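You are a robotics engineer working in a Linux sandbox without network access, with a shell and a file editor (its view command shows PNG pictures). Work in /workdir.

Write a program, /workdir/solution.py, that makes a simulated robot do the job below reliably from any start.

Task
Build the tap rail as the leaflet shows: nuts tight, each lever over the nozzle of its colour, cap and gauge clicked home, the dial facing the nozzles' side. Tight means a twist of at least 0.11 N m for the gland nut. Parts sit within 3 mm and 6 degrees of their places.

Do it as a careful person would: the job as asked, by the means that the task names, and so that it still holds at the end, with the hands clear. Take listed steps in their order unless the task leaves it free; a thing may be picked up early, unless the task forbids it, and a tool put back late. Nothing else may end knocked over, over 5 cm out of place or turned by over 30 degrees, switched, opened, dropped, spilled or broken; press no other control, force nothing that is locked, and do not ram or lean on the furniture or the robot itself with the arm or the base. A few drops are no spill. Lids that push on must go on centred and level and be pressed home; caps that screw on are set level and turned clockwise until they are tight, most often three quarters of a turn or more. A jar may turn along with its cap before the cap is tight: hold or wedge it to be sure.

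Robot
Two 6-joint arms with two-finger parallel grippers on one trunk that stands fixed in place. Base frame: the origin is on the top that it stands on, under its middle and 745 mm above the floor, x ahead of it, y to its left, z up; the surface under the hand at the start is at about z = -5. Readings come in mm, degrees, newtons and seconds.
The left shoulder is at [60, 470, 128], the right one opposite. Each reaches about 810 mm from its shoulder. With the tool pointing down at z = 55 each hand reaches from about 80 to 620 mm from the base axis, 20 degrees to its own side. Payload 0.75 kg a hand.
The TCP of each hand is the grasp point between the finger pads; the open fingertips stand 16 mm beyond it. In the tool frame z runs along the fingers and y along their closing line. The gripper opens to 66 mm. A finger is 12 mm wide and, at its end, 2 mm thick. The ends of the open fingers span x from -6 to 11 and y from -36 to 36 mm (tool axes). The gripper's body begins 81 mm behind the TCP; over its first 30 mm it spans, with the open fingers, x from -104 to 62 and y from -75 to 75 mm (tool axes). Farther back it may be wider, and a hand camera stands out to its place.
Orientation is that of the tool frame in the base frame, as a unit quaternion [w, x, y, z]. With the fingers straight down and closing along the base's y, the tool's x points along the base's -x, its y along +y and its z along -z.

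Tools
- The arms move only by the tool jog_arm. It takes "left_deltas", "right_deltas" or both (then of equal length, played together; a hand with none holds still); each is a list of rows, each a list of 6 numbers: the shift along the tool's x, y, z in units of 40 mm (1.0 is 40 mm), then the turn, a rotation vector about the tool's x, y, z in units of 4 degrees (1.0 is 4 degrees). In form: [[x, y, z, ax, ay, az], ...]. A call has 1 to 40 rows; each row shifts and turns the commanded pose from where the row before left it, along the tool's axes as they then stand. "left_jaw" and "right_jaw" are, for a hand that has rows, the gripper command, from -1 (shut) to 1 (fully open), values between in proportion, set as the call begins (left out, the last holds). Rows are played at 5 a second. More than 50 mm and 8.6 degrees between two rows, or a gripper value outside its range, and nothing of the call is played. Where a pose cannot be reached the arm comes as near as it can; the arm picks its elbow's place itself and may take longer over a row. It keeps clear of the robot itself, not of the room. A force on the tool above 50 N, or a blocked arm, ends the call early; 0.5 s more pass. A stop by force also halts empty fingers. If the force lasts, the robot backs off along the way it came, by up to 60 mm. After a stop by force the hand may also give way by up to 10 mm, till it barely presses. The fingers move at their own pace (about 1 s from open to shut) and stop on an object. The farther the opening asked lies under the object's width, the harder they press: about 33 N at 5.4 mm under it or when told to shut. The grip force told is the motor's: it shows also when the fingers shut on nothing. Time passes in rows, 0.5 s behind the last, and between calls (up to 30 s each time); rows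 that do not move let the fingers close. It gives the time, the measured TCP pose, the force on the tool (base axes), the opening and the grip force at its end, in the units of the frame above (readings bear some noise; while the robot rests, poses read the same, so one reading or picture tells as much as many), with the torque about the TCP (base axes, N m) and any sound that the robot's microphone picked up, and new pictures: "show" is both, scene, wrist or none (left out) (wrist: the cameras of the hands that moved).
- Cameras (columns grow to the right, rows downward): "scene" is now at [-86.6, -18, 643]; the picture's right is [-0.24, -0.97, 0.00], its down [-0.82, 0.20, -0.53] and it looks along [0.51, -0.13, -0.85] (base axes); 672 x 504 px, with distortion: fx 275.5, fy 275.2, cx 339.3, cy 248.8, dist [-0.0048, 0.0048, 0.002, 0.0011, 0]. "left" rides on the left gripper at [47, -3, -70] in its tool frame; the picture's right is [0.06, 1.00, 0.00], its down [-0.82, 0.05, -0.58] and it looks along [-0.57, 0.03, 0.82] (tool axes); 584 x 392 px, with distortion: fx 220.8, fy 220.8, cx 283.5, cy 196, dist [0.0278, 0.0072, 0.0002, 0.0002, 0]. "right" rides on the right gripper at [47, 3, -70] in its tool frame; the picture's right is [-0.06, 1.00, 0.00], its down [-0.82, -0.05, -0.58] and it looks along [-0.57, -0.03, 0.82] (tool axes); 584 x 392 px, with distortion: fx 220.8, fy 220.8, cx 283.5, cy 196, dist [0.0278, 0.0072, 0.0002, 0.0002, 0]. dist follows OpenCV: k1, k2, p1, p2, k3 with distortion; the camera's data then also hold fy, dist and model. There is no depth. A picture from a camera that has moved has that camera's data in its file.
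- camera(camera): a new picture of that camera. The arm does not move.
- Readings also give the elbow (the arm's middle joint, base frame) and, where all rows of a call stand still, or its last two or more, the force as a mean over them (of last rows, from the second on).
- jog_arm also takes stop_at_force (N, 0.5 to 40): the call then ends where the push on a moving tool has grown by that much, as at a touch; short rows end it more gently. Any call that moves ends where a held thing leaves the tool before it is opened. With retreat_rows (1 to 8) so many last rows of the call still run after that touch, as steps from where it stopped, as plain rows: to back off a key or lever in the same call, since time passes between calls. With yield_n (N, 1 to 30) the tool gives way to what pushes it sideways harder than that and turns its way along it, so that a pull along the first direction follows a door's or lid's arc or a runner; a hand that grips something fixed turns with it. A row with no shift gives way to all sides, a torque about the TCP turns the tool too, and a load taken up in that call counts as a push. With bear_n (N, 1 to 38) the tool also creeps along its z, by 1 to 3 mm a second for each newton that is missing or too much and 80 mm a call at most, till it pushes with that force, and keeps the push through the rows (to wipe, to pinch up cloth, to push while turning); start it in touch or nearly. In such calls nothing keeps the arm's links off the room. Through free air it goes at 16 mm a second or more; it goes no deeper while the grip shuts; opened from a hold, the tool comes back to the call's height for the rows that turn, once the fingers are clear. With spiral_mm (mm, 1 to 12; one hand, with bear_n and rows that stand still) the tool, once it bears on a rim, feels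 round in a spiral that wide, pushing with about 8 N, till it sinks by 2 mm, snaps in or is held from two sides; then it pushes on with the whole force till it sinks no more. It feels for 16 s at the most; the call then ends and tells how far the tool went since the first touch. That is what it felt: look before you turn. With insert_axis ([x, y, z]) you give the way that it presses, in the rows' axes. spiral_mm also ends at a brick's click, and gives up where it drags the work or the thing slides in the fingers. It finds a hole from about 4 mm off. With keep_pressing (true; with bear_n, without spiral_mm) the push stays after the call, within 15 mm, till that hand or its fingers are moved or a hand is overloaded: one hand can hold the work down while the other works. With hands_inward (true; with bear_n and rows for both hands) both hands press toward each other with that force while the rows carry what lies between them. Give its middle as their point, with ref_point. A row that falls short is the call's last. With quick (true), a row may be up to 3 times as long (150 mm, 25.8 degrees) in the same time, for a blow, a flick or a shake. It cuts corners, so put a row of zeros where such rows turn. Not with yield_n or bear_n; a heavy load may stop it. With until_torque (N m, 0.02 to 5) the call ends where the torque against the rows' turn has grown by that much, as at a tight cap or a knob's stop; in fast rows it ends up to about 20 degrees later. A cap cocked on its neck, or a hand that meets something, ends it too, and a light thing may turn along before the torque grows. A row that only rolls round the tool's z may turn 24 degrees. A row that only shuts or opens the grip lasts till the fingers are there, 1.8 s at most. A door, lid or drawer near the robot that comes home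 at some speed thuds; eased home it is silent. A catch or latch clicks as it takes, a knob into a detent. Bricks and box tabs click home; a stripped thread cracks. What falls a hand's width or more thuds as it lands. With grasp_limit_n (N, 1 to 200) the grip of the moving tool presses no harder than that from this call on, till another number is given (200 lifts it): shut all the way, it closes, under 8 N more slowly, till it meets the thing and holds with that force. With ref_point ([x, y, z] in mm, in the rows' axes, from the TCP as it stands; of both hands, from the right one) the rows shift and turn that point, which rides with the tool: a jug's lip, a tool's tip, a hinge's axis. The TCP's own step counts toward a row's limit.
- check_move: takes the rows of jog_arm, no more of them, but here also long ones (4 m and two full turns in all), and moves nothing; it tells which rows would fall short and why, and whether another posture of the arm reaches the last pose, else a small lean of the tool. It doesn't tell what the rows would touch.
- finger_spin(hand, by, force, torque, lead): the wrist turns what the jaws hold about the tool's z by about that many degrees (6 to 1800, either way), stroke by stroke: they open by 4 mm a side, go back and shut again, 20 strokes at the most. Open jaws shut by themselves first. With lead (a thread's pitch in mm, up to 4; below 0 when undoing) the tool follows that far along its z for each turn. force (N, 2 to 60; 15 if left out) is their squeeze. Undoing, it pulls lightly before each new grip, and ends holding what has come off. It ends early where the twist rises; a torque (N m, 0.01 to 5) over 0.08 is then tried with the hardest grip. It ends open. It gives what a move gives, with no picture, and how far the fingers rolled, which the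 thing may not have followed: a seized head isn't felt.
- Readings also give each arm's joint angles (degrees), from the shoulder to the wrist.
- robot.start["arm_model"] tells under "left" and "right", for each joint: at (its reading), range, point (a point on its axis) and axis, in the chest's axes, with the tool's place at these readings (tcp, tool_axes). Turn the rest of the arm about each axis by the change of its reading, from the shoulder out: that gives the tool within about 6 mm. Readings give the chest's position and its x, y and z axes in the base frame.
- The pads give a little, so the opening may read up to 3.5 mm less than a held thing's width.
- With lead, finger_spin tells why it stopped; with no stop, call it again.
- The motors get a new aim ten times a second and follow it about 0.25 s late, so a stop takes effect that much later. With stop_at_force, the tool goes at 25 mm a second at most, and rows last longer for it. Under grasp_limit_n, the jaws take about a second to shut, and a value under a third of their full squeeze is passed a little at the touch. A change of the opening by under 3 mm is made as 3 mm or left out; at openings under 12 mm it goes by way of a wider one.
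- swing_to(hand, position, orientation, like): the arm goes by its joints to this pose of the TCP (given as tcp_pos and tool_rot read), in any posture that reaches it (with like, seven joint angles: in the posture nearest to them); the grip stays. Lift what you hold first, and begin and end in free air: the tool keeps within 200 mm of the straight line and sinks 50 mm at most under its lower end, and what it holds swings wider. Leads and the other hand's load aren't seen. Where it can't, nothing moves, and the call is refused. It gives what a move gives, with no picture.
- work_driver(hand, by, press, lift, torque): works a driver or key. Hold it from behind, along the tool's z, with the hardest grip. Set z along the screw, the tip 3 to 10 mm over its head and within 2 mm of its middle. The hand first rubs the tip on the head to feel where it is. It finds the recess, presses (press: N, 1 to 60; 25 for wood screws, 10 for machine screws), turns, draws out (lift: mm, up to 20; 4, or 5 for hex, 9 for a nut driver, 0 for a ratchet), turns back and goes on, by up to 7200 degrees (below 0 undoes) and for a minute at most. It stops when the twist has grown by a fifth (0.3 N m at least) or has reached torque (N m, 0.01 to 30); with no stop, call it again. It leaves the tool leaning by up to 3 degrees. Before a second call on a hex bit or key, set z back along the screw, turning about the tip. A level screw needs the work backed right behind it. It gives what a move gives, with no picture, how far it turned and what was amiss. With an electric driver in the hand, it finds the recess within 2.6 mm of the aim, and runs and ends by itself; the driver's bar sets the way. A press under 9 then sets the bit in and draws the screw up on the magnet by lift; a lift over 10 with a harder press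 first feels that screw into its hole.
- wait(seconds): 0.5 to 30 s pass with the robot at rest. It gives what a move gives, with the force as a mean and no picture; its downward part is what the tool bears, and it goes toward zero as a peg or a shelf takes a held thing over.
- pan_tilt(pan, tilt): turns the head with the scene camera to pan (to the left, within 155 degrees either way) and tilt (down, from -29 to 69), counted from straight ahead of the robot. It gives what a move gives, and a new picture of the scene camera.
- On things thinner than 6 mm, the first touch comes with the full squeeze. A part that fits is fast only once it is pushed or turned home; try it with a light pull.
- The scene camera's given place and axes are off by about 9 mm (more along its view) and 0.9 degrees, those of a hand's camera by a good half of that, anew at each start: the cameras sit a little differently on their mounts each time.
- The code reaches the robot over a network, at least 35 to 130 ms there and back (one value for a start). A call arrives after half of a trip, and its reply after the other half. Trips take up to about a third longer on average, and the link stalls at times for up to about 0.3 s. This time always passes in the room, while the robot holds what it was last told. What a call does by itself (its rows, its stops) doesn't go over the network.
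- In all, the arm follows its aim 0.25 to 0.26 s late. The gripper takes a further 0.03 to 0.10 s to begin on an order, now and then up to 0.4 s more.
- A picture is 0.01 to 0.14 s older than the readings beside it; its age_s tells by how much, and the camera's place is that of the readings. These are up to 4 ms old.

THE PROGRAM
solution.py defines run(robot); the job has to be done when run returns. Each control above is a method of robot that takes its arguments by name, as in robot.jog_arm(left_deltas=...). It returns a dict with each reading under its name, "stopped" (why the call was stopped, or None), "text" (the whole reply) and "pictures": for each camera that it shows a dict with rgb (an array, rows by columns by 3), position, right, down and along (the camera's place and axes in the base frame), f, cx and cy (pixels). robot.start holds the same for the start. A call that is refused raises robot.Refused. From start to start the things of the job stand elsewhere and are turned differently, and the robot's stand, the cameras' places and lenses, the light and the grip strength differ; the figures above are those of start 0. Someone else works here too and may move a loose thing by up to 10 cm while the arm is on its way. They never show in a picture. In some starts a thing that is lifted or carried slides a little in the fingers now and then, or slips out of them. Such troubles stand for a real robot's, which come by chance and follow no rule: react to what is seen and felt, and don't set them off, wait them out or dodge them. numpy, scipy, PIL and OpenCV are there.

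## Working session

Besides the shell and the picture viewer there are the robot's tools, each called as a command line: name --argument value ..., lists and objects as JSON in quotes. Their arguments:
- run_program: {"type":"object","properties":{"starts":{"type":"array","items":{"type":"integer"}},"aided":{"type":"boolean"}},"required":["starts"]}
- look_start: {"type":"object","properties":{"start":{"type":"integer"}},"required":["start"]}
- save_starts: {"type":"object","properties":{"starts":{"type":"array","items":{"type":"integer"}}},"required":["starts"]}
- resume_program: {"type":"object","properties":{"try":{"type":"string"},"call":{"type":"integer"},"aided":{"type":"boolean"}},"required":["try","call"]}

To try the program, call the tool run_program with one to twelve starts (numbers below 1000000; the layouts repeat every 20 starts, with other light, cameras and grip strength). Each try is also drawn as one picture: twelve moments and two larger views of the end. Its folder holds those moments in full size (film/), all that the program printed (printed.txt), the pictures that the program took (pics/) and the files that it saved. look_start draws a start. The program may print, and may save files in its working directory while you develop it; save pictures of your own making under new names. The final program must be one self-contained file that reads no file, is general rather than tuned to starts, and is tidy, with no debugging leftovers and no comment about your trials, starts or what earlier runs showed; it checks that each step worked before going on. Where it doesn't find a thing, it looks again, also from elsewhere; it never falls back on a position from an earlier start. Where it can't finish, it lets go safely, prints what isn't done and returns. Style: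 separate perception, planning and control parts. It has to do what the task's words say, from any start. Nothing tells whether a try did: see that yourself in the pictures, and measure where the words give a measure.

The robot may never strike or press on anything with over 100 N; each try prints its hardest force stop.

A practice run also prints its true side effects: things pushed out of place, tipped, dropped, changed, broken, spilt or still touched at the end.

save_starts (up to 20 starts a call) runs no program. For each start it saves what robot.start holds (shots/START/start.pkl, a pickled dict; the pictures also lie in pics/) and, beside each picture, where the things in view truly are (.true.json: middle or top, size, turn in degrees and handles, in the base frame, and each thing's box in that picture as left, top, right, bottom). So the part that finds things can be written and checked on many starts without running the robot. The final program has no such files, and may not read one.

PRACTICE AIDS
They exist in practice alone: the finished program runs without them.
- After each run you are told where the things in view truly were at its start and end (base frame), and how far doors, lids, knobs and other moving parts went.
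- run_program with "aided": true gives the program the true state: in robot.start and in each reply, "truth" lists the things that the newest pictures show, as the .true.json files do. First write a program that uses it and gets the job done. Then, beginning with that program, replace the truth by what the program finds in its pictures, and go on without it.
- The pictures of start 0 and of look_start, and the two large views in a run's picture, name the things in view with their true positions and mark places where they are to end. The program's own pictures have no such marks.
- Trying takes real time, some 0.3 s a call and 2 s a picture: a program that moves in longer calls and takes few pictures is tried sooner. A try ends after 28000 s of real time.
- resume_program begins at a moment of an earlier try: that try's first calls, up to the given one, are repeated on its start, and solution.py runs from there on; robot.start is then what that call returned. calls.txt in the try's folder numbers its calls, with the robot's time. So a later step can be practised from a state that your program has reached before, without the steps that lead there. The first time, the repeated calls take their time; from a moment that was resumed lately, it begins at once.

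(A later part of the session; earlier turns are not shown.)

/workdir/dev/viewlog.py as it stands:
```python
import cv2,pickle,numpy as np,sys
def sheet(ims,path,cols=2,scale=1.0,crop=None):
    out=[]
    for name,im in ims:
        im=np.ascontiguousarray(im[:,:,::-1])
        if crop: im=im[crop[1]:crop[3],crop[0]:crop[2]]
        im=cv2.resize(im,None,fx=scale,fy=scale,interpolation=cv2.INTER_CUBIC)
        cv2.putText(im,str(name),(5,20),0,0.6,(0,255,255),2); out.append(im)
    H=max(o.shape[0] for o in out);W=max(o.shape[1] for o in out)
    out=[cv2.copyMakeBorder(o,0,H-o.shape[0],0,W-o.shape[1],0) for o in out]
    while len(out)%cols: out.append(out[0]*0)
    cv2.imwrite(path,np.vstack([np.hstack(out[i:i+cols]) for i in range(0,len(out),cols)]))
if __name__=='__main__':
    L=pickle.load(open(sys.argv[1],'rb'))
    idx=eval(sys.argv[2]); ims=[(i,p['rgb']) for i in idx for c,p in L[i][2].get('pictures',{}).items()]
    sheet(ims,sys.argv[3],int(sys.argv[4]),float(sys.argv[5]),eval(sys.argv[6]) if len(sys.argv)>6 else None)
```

View /workdir/v/a.png

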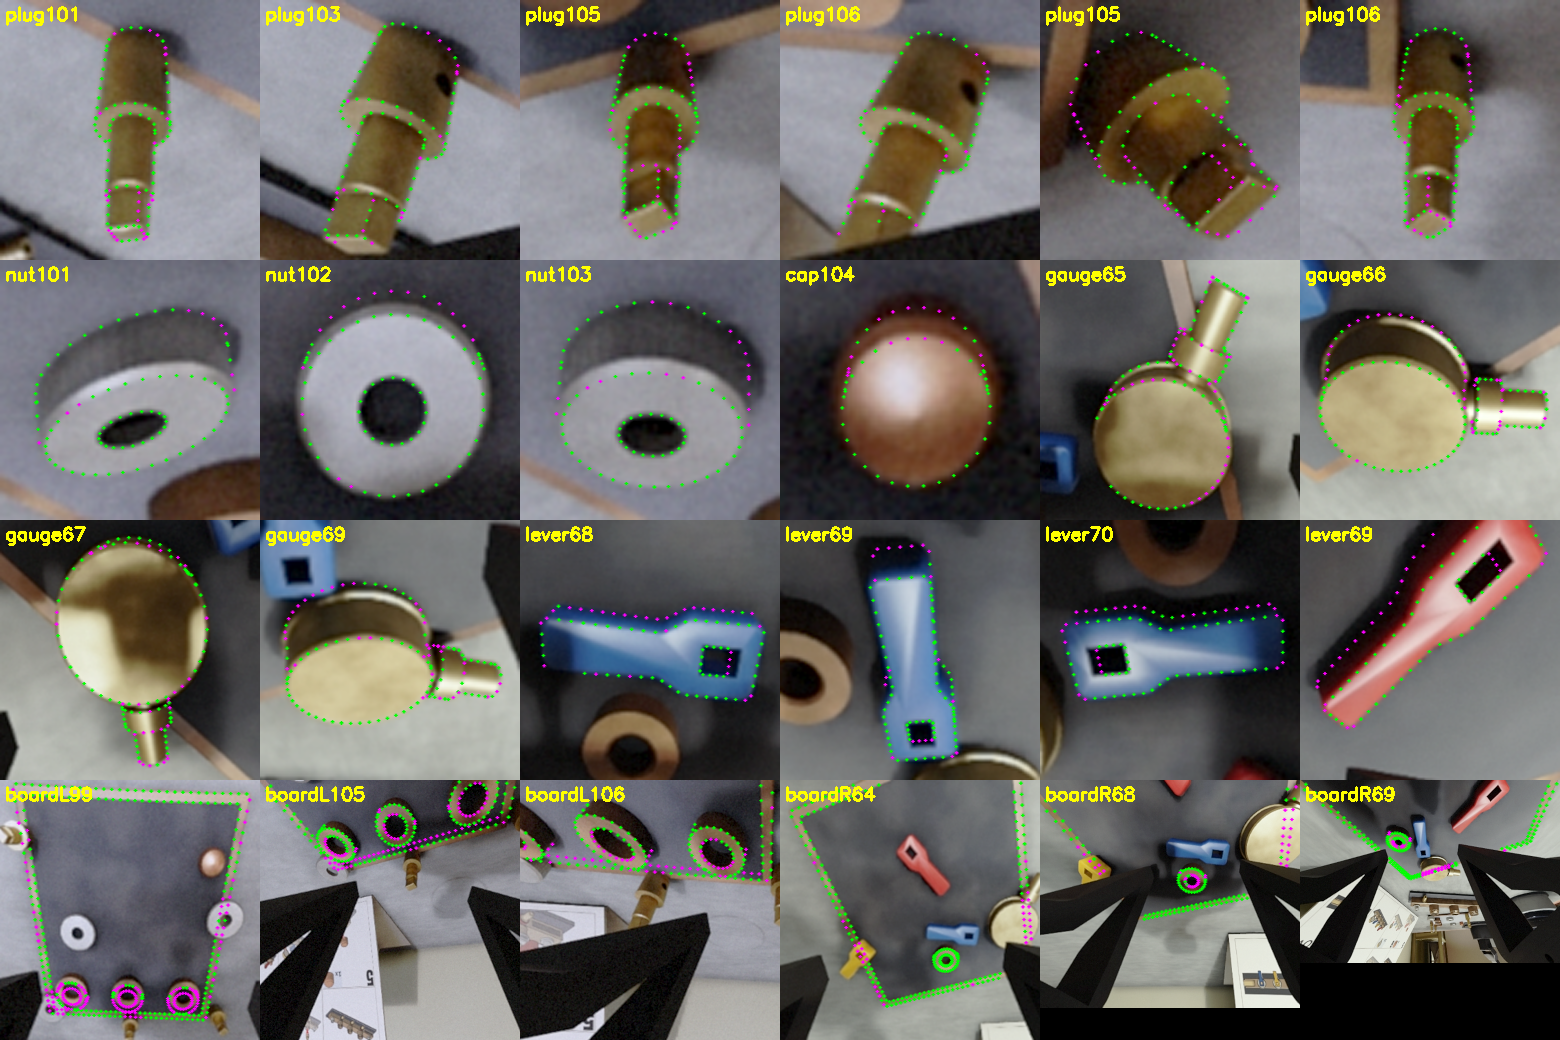

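```bash
cd /workdir && ls -la src dev runs | head -80 && cat src/00_head.py src/10_geometry.py src/20_shape.py
```

```text
dev:
total 188
drwxr-xr-x 2 agent agent  4096 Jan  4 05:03 .
drwxr-xr-x 9 agent agent  4096 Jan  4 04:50 ..
-rw-r--r-- 1 agent agent  2924 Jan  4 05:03 c2.py
-rw-r--r-- 1 agent agent 97576 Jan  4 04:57 cal.pkl
-rw-r--r-- 1 agent agent  2060 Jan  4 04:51 common.py
-rw-r--r-- 1 agent agent  1090 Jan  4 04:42 e1.py
-rw-r--r-- 1 agent agent  1543 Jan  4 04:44 e2.py
-rw-r--r-- 1 agent agent  2596 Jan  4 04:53 e3.py
-rw-r--r-- 1 agent agent  3083 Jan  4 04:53 explib.py
-rw-r--r-- 1 agent agent  6420 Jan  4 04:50 fitcore.py
-rw-r--r-- 1 agent agent  1254 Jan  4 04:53 kin.py
-rw-r--r-- 1 agent agent  2394 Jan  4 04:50 m1.py
-rw-r--r-- 1 agent agent  2338 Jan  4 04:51 m2.py
-rw-r--r-- 1 agent agent   769 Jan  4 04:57 m3.py
-rw-r--r-- 1 agent agent  1356 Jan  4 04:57 m4.py
-rw-r--r-- 1 agent agent  1775 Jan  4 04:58 m5.py
-rw-r--r-- 1 agent agent   368 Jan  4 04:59 m6.py
-rw-r--r-- 1 agent agent   849 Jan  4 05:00 m7.py
-rw-r--r-- 1 agent agent  2488 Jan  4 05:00 m8.py
-rw-r--r-- 1 agent agent  4309 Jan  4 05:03 m9.py
-rw-r--r-- 1 agent agent  3007 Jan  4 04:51 rail_geo.pkl
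-rw-r--r-- 1 agent agent   938 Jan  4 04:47 viewlog.py

runs:
total 32
drwxr-xr-x 8 agent agent 4096 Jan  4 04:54 .
drwxr-xr-x 9 agent agent 4096 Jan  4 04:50 ..
drwxr-xr-x 3 agent agent 4096 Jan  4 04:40 002_start1
drwxr-xr-x 4 agent agent 4096 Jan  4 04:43 003_start0
drwxr-xr-x 4 agent agent 4096 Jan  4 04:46 004_start0
drwxr-xr-x 4 agent agent 4096 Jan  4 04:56 005_start0
drwxr-xr-x 4 agent agent 4096 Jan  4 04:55 005_start6
drwxr-xr-x 4 agent agent 4096 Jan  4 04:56 005_start9

src:
total 32
drwxr-xr-x 2 agent agent 4096 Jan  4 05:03 .
drwxr-xr-x 9 agent agent 4096 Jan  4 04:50 ..
-rw-r--r-- 1 agent agent  177 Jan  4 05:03 00_head.py
-rw-r--r-- 1 agent agent 2105 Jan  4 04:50 10_geometry.py
-rw-r--r-- 1 agent agent 6049 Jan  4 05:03 20_shape.py
-rw-r--r-- 1 agent agent 7589 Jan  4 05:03 30_view.py
import collections
import copy
import itertools
import math

import cv2
import numpy as np
from scipy.optimize import least_squares
from scipy.spatial.transform import Rotation
# ----------------------------------------------------------------------------
# Geometry. Lengths are in mm, angles in degrees, poses are 4 x 4 matrices.
# ----------------------------------------------------------------------------

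X, Y, Z = np.eye(3)


def unit(v):
    v = np.asarray(v, float)
    return v / np.maximum(np.linalg.norm(v, axis=-1, keepdims=True), 1e-12)


def rotation(vector):
    """Rotation matrix of a rotation vector in degrees."""
    return cv2.Rodrigues(np.radians(np.asarray(vector, float)))[0]


def rotation_vector(matrix):
    return Rotation.from_matrix(matrix[:3, :3]).as_rotvec(degrees=True)


def pose(position=(0, 0, 0), matrix=None):
    result = np.eye(4)
    result[:3, 3] = position
    if matrix is not None:
        result[:3, :3] = matrix
    return result


def shift(x, y, z):
    return pose((x, y, z))


def turn(axis, angle):
    return pose(matrix=rotation(np.asarray(axis, float) * angle))


def inverse(p):
    return pose(-p[:3, :3].T @ p[:3, 3], p[:3, :3].T)


def apply(p, points):
    return np.asarray(points, float) @ p[:3, :3].T + p[:3, 3]


def nudge(p, step):
    """The pose shifted by step[:3] and turned about its own origin by step[3:]."""
    return pose(p[:3, 3] + step[:3], rotation(step[3:]) @ p[:3, :3])


def difference(p, reference):
    """The step that nudges reference onto p."""
    return np.r_[p[:3, 3] - reference[:3, 3], rotation_vector(p[:3, :3] @ reference[:3, :3].T)]


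def angle_between(a, b):
    return math.degrees(math.acos(float(np.clip(unit(a) @ unit(b), -1, 1))))


def alignment(a, b):
    """The smallest rotation that takes direction a to direction b."""
    axis = np.cross(a, b)
    if np.linalg.norm(axis) < 1e-9:
        axis = np.cross(a, X if abs(unit(a)[0]) < 0.9 else Y)
    return rotation(unit(axis) * angle_between(a, b))


def heading(direction):
    return math.degrees(math.atan2(direction[1], direction[0]))


def wrap(angle, period=360.0):
    return (angle + period / 2) % period - period / 2


def distance(a, b):
    return float(np.linalg.norm(np.asarray(a, float) - np.asarray(b, float)))


class Shape:
    """A rigid thing made of frusta and boxes, with the edges that a camera sees of it.

    An edge is a row of points, each with its step along the edge and a polarity:
    1 where the left of the edge, seen from outside, is the darker side, 0 where
    that isn't known.
    """

    def __init__(self):
        self.points, self.steps = np.zeros((0, 3)), np.zeros((0, 3))
        self.polarity = np.zeros(0)
        self.cone_frames, self.cones = np.zeros((0, 4, 4)), np.zeros((0, 5))
        self.box_frames, self.boxes = np.zeros((0, 4, 4)), np.zeros((0, 3))

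    def edge(self, points, steps, polarity=0):
        self.points = np.vstack([self.points, points])
        self.steps = np.vstack([self.steps, steps])
        self.polarity = np.r_[self.polarity, np.broadcast_to(polarity, len(points))]

    def line(self, a, b, count, polarity=0):
        a, step = np.array(a, float), np.subtract(b, a) / count
        self.edge(a + np.outer(np.arange(count) + 0.5, step), np.tile(step, (count, 1)), polarity)

    def loop(self, corners, counts, polarity=0):
        for a, b, count in zip(corners, np.roll(corners, -1, axis=0), itertools.cycle(counts)):
            if count:
                self.line(a, b, count, polarity)

    def rectangle(self, low, high, z, counts, polarity=0):
        (x0, y0), (x1, y1) = low, high
        self.loop([(x0, y0, z), (x1, y0, z), (x1, y1, z), (x0, y1, z)], counts, polarity)

    def ring(self, radius, z, count, polarity=0, frame=np.eye(4)):
        t = (np.arange(count) + 0.5) * 2 * np.pi / count
        points = np.c_[radius * np.cos(t), radius * np.sin(t), np.full(count, z)]
        steps = np.c_[-np.sin(t), np.cos(t), 0 * t] * 2 * np.pi * radius / count
        self.edge(apply(frame, points), steps @ frame[:3, :3].T, polarity)

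    def cone(self, r0, z0, r1, z1, count=0, frame=np.eye(4)):
        """A frustum about the frame's z, with count points on each side of its silhouette."""
        self.cone_frames = np.vstack([self.cone_frames, [frame]])
        self.cones = np.vstack([self.cones, [r0, z0, r1, z1, count]])

    def box(self, low, high, frame=np.eye(4)):
        middle = frame @ pose(np.add(low, high) / 2)
        self.box_frames = np.vstack([self.box_frames, [middle]])
        self.boxes = np.vstack([self.boxes, np.subtract(high, low) / 2])

    def add(self, other, frame=np.eye(4), edges=True):
        if edges:
            self.edge(apply(frame, other.points), other.steps @ frame[:3, :3].T, other.polarity)
        self.cone_frames = np.vstack([self.cone_frames, frame @ other.cone_frames])
        self.cones = np.vstack([self.cones, other.cones * [1, 1, 1, 1, edges]])
        self.box_frames = np.vstack([self.box_frames, frame @ other.box_frames])
        self.boxes = np.vstack([self.boxes, other.boxes])
        return self

    def outline(self, eye):
        """Points, steps and polarities of all edges and silhouettes, hidden or not."""
        points, steps = [self.points], [self.steps]
        for frame, (r0, z0, r1, z1, count) in zip(self.cone_frames, self.cones):
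            if not count:
                continue
            e = (eye - frame[:3, 3]) @ frame[:3, :3]
            at_eye = r0 + (r1 - r0) * (e[2] - z0) / (z1 - z0)
            spread = math.acos(max(-1, min(1, at_eye / max(math.hypot(e[0], e[1]), 1e-6))))
            for angle in math.atan2(e[1], e[0]) + np.array([spread, -spread]):
                out = np.array([math.cos(angle), math.sin(angle), 0])
                step = ((r1 - r0) * out + (z1 - z0) * Z) / count
                row = r0 * out + z0 * Z + np.outer(np.arange(count) + 0.5, step)
                points.append(apply(frame, row))
                steps.append(np.tile(frame[:3, :3] @ step, (int(count), 1)))
        points = np.vstack(points)
        polarity = np.r_[self.polarity, np.zeros(len(points) - len(self.polarity))]
        return points, np.vstack(steps), polarity

    @staticmethod
    def _local(frames, points):
        return (np.reshape(points, (1, -1, 3)) - frames[:, None, :3, 3]) @ frames[:, :3, :3]

    def hides(self, points, eye, skin=0.25):
        """Which points the solids hide from the eye."""
        p = self._local(self.box_frames, points)
        d = self._local(self.box_frames, eye) - p + 1e-9
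        half = self.boxes[:, None] - skin
        a, b = (-half - p) / d, (half - p) / d
        hidden = (np.minimum(a, b).max(2).clip(0) < np.maximum(a, b).min(2).clip(None, 1)).any(0)

        p = self._local(self.cone_frames, points)
        d = self._local(self.cone_frames, eye) - p + 1e-9
        r0, z0, r1, z1 = self.cones.T[:4, :, None]
        a, b = (z0 + skin - p[..., 2]) / d[..., 2], (z1 - skin - p[..., 2]) / d[..., 2]
        enter, leave = np.minimum(a, b).clip(0), np.maximum(a, b).clip(None, 1)
        slope = (r1 - r0) / (z1 - z0)
        radius, growth = r0 - skin + slope * (p[..., 2] - z0), slope * d[..., 2]
        a = d[..., 0] ** 2 + d[..., 1] ** 2 - growth ** 2 + 1e-9
        b = p[..., 0] * d[..., 0] + p[..., 1] * d[..., 1] - radius * growth
        c = p[..., 0] ** 2 + p[..., 1] ** 2 - radius ** 2
        nearest = np.minimum(np.maximum(-b / a, enter), leave)
        inside = np.any([(a * t + 2 * b) * t + c < 0 for t in (enter, nearest, leave)], axis=0)
        return hidden | (inside & (enter < leave)).any(0)

    def clearance(self, points):
        """Distance of each point from the nearest solid, below zero inside it."""
        q = np.abs(self._local(self.box_frames, points)) - self.boxes[:, None]
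        boxes = np.linalg.norm(q.clip(0), axis=2) + q.max(2).clip(None, 0)
        p = self._local(self.cone_frames, points)
        r0, z0, r1, z1 = self.cones.T[:4, :, None]
        along = np.maximum(z0 - p[..., 2], p[..., 2] - z1)
        radius = r0 + (r1 - r0) * ((p[..., 2] - z0) / (z1 - z0)).clip(0, 1)
        across = np.hypot(p[..., 0], p[..., 1]) - radius
        cones = np.hypot(along.clip(0), across.clip(0)) + np.maximum(along, across).clip(None, 0)
        return np.vstack([boxes, cones]).min(0, initial=1e3)
```

```bash
cd /workdir && cat src/30_view.py dev/kin.py dev/c2.py
```

```text
# ----------------------------------------------------------------------------
# Perception: pictures, and the fitting of a shape's edges to them.
# ----------------------------------------------------------------------------

def stated_camera_pose(picture):
    u, _, vt = np.linalg.svd(np.c_[picture["right"], picture["down"], picture["along"]])
    return pose(picture["position"], u @ vt)


class View:
    """A picture with its lens, the camera's pose and a mask of what the fingers cover."""

    def __init__(self, picture, camera_pose=None):
        self.pose = stated_camera_pose(picture) if camera_pose is None else camera_pose
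        self.focal = np.array([picture["f"], picture.get("fy", picture["f"])], float)
        self.centre = np.array([picture["cx"], picture["cy"]], float)
        self.distortion = np.array(picture.get("dist", np.zeros(5)), float)
        self.rgb = np.asarray(picture["rgb"])
        self.size = np.array(self.rgb.shape[1::-1])
        self.covered = np.zeros(self.rgb.shape[:2], bool)
        self.image = cv2.GaussianBlur(self.rgb.astype(np.float32), (0, 0), 0.6)
        steps = np.linalg.norm(np.diff(self.image[:self.size[1] // 3:3], axis=1), axis=2)
        self.noise = max(float(np.median(steps)), 1.0)

    def seen_from(self, camera_pose):
        other = copy.copy(self)
        other.pose = camera_pose
        return other

    @property
    def eye(self):
        return self.pose[:3, 3]

    def local(self, points):
        return (points - self.eye) @ self.pose[:3, :3]

    def project(self, points):
        p = self.local(np.asarray(points, float))
        depth = np.maximum(p[..., 2], 1e-3)
        x, y = np.clip(p[..., 0] / depth, -2.5, 2.5), np.clip(p[..., 1] / depth, -2.5, 2.5)
        k1, k2, p1, p2, k3 = self.distortion
        r = x * x + y * y
        gain = 1 + r * (k1 + r * (k2 + r * k3))
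        gain = np.maximum(gain, 0.6)
        bent = [x * gain + 2 * p1 * x * y + p2 * (r + 2 * x * x),
                y * gain + 2 * p2 * x * y + p1 * (r + 2 * y * y)]
        return np.stack(bent, -1) * self.focal + self.centre

    def on_plane(self, pixels, z):
        """Where the rays through these pixels meet the level plane at height z."""
        lens = np.array([[self.focal[0], 0, self.centre[0]], [0, self.focal[1], self.centre[1]], Z])
        flat = cv2.undistortPoints(np.array(pixels, float).reshape(-1, 1, 2), lens, self.distortion)
        rays = np.c_[flat.reshape(-1, 2), np.ones(len(flat))] @ self.pose[:3, :3].T
        return self.eye + rays * ((z - self.eye[2]) / np.minimum(rays[:, 2], -1e-3))[:, None]

    def shows(self, pixels):
        inside = np.all((pixels >= 2) & (pixels <= self.size - 3), axis=-1)
        index = np.clip(np.rint(pixels), 0, self.size - 1).astype(int)
        return inside & ~self.covered[index[..., 1], index[..., 0]]

    def sample(self, pixels, image=None):
        image = self.image if image is None else image
        return cv2.remap(image, pixels.astype(np.float32), None, cv2.INTER_LINEAR,
                         borderMode=cv2.BORDER_REPLICATE)

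    def nearest_edges(self, pixels, normals, polarity, reach):
        """Offset along each normal to the likeliest edge within reach, and trust in it (0..1)."""
        offsets = np.arange(-math.ceil(reach * 2) - 2, math.ceil(reach * 2) + 3) * 0.5
        tangents = normals[:, ::-1] * [-1, 1]
        line = pixels[:, None] + offsets[:, None] * normals[:, None]
        left, middle, right = (self.sample(line + k * tangents[:, None]) for k in (-1, 0, 1))
        profile = (left + middle + right) / 3
        change = profile[:, 2:] - profile[:, :-2]
        across = np.linalg.norm(change, axis=2)
        along = np.linalg.norm(right - left, axis=2)[:, 2:-2] / 2
        before, peak, after = across[:, :-2], across[:, 1:-1], across[:, 2:]
        offsets = offsets[2:-2]
        valid = (peak >= before) & (peak > after) & (change.sum(2)[:, 1:-1] * polarity[:, None] >= 0)
        trust = valid * np.clip((peak / self.noise - 1.5) / 3.5, 0, 1)
        trust *= np.clip(2 - 3 * along / (peak + 1e-6), 0, 1)
        merit = trust * peak ** 0.4 * np.exp(-(offsets / reach) ** 2)
        best = np.arange(len(pixels)), merit.argmax(1)
        curve = np.minimum(before[best] - 2 * peak[best] + after[best], -1e-6)
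        return offsets[best[1]] + 0.25 * (before[best] - after[best]) / curve * valid[best], trust[best]


Edges = collections.namedtuple("Edges", "pixels jacobian offset trust length")
Fit = collections.namedtuple("Fit", "pose support length information")

WIDE = (12, 9, 7, 5, 3.5, 2.5, 2, 1.5)
NEAR = (6, 4, 3, 2, 1.5)
FINE = (3, 2, 1.5)


def visible_outline(shape, place, view, clutter=None):
    """The shape's edge points that the view should show: place, pixel, normal, length, polarity."""
    eye = apply(inverse(place), view.eye)
    points, steps, polarity = shape.outline(eye)
    world = apply(place, points)
    pixels = view.project(world)
    keep = np.flatnonzero(view.shows(pixels))
    keep = keep[~shape.hides(points[keep], eye)] if len(keep) else keep
    if clutter is not None and len(keep):
        keep = keep[~clutter.hides(world[keep], view.eye)]
    step = (view.project(apply(place, points[keep] + 0.1 * steps[keep])) - pixels[keep]) * 10
    normals = unit(step)[:, ::-1] * [-1, 1]
    return world[keep], pixels[keep], normals, np.linalg.norm(step, axis=1), polarity[keep]


def match_edges(shape, place, view, reach, clutter=None):
    world, pixels, normals, length, polarity = visible_outline(shape, place, view, clutter)
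    if not len(world):
        return Edges(pixels, np.zeros((0, 6)), length, length, length)
    offset, trust = view.nearest_edges(pixels, normals, polarity, reach)
    p = view.local(world)
    flat = normals * view.focal / p[:, 2:]
    by_shift = np.c_[flat, -(flat * p[:, :2]).sum(1) / p[:, 2]] @ view.pose[:3, :3].T
    by_turn = np.radians(np.cross(world - place[:3, 3], by_shift))
    return Edges(pixels, np.c_[by_shift, by_turn], offset, trust, np.minimum(length, 5.0))


def spread(sigmas, frame=np.eye(4)):
    """Information matrix of a pose known to these sigmas (3 shifts, 3 turns) along a frame's axes."""
    axes = np.kron(np.eye(2), frame[:3, :3])
    return axes @ np.diag(1 / np.square(np.array(sigmas, float))) @ axes.T


def fit(shape, views, start, prior, reaches=NEAR, clutter=None, anchor=None):
    """Moves the shape from start till its edges lie on those in the views.

    prior is the information with which the shape is held at anchor (start if left out).
    The support is the share of the visible outline that then has an edge under it.
    """
    place, anchor = start, start if anchor is None else anchor
    for reach in reaches:
        parts = [match_edges(shape, place, view, reach, clutter) for view in views]
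        edges = Edges(*(np.concatenate(column) for column in zip(*parts)))
        pull, step = prior @ difference(place, anchor), np.zeros(6)
        scale = 0.3 * reach
        for _ in range(4):
            miss = edges.offset - edges.jacobian @ step
            weight = edges.trust * edges.length / 8 / (scale ** 2 + miss ** 2)
            information = edges.jacobian.T @ (weight[:, None] * edges.jacobian)
            step = np.linalg.solve(information + prior, edges.jacobian.T @ (weight * edges.offset) - pull)
        place = nudge(place, step)
    agree = edges.trust * np.clip(2 - 1.6 * np.abs(edges.offset - edges.jacobian @ step), 0, 1)
    length = edges.length.sum()
    return Fit(place, float(agree @ edges.length / max(length, 1.0)), float(length), information)
SIDE={'left':-1,'right':1}
LIM=np.array([[-175,175],[-104,70],[12,178],[-175,175],[-105,126],[-175,175.]])
def frames(h,q):
    s=SIDE[h]; T=shift(60,-470*s,128); out=[]
    for pre,ax,a in zip([(0,0,0),(0,0,0),(60,0,300),(0,0,0),(0,0,300),(0,0,0)],[s*Z,Y,Y,s*Z,Y,s*Z],q):
        T=T@shift(*pre)@turn(ax,a); out.append((T,T[:3,:3]@ax))
    return out
def fk(h,q): return frames(h,q)[-1][0]@shift(0,0,199.7)
def jac(h,q):
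    fr=frames(h,q); p=(fr[-1][0]@shift(0,0,199.7))[:3,3]
    return np.array([np.r_[np.radians(np.cross(a,p-T[:3,3])),a] for T,a in fr]).T
def ik(h,T):
    s=SIDE[h]; w=apply(T,(0,0,-199.7))-[60,-470*s,128]; a=math.hypot(60,300); b=300; r=math.hypot(w[0],w[1]); d=math.hypot(r,w[2])
    if d>a+b-1: return None
    q1=heading(w); off=math.degrees(math.atan2(60,300))
    up=math.degrees(math.atan2(r,w[2])-math.acos((a*a+d*d-b*b)/(2*a*d))); el=180-math.degrees(math.acos((a*a+b*b-d*d)/(2*a*b)))
    q2=up-off;q3=el+off
    R=(rotation(Z*q1)@rotation(Y*(q2+q3))).T@T[:3,:3]
    q5=math.degrees(math.acos(np.clip(R[2,2],-1,1))); q4=math.degrees(math.atan2(R[1,2],R[0,2])); q6=math.degrees(math.atan2(R[2,1],-R[2,0]))
    return np.array([s*q1,q2,q3,s*q4,q5,s*q6])
def joints(r,h): return np.array(r[h+'_joint angles'])[[0,1,3,4,5,6]]
import sys,pickle,json,time,glob,os
sys.path.insert(0,'/workdir/dev')
for _f in sorted(glob.glob('/workdir/src/*.py')): exec(compile(open(_f).read(),_f,'exec'))
from viewlog import sheet
np.set_printoptions(suppress=True,linewidth=200,precision=2)
def toolpose(r,h):
    q=r[h+'_tool_rot']; return pose(r[h+'_tcp_pos'],Rotation.from_quat([*q[1:],q[0]]).as_matrix())
def overlay(shape,view,T,scale=3,pad=15,size=None,clutter=None,gamma=.7):
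    e=match_edges(shape,T,view,2,clutter); uv=e.pixels
    if len(uv)==0: uv=view.project(T[:3,3])[None].clip(0,view.size-1)
    lo=np.maximum(uv.min(0)-pad,0).astype(int);hi=(uv.max(0)+pad).astype(int)
    if size:
        c=(lo+hi)//2; r=max(hi-lo)//2+1; lo=np.maximum(c-r,0);hi=lo+2*r; scale=size/(2*r)
    im=(255*(view.rgb[lo[1]:hi[1],lo[0]:hi[0]]/255.)**gamma).astype(np.uint8)
    im=cv2.resize(im,None,fx=scale,fy=scale,interpolation=cv2.INTER_CUBIC)
    for p,o,t in zip((uv-lo+.5)*scale-.5,e.offset,e.trust):
        cv2.circle(im,(int(p[0]*16),int(p[1]*16)),18,(0,255,0) if abs(o)<.7 and t>.4 else (255,0,255),-1,cv2.LINE_AA,4)
    return im
def dark_mask(view):
    g=cv2.GaussianBlur(view.rgb.max(2).astype(np.float32),(0,0),1.5)
    m=(g<40).astype(np.uint8); m[:135]=0; m[:, 235:335]=0
    m=cv2.morphologyEx(m,cv2.MORPH_OPEN,np.ones((9,9),np.uint8))
    n,l=cv2.connectedComponents(m); keep=set(l[-1][l[-1]>0])|set(l[200:,0][l[200:,0]>0])|set(l[200:,-1][l[200:,-1]>0])
    return cv2.dilate(np.isin(l,list(keep)).astype(np.uint8),np.ones((7,7),np.uint8))>0
def geofit(make,g,free,obs,reaches=(4,3,3,2,2,2,1.5,1.5),sig=2.,quiet=False):
    """obs: list of dict(view,T,anchor,prior)"""
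    g=dict(g); g0=dict(g)
    for reach in reaches:
        sh=make(g); H=np.zeros((len(free),)*2); b=np.zeros(len(free)); sh2=[make({**g,k:g[k]+.01}) for k in free]
        for o in obs:
            v=o['view']; f=fit(sh,[v],o['T'],o['prior'],(reach,reach),anchor=o['anchor']); T=o['T']=f.pose; o['s']=f.support
            e=match_edges(sh,T,v,reach); eye=apply(inverse(T),v.eye); P0=sh.outline(eye)[0]; w0=visible_outline(sh,T,v)[0]
            if len(w0)==0: continue
            idx=np.argmin(((apply(T,P0)[None]-w0[:,None])**2).sum(2),1)
            G=np.stack([(((s2.outline(eye)[0]-P0)[idx]@T[:3,:3].T)/.01*e.jacobian[:,:3]).sum(1) for s2 in sh2],1); J=e.jacobian
            w=e.trust*e.length/8/((.3*reach)**2+e.offset**2)
            A=J.T@(w[:,None]*J)+o['prior'];B=J.T@(w[:,None]*G)
            H+=G.T@(w[:,None]*G)-B.T@np.linalg.solve(A,B); b+=G.T@(w*e.offset)-B.T@np.linalg.solve(A,J.T@(w*e.offset)-o['prior']@difference(T,o['anchor']))
        H+=np.eye(len(free))/sig**2; b-=np.array([g[k]-g0[k] for k in free])/sig**2
        for k,x in zip(free,np.linalg.solve(H,b)): g[k]+=1.3*x
    sd=np.sqrt(np.diag(np.linalg.inv(H)))
    if not quiet: print(' '.join(f'{k}={g[k]:.2f}({s:.1f})' for k,s in zip(free,sd)),'support',np.round([o['s'] for o in obs],2))
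    return g
```

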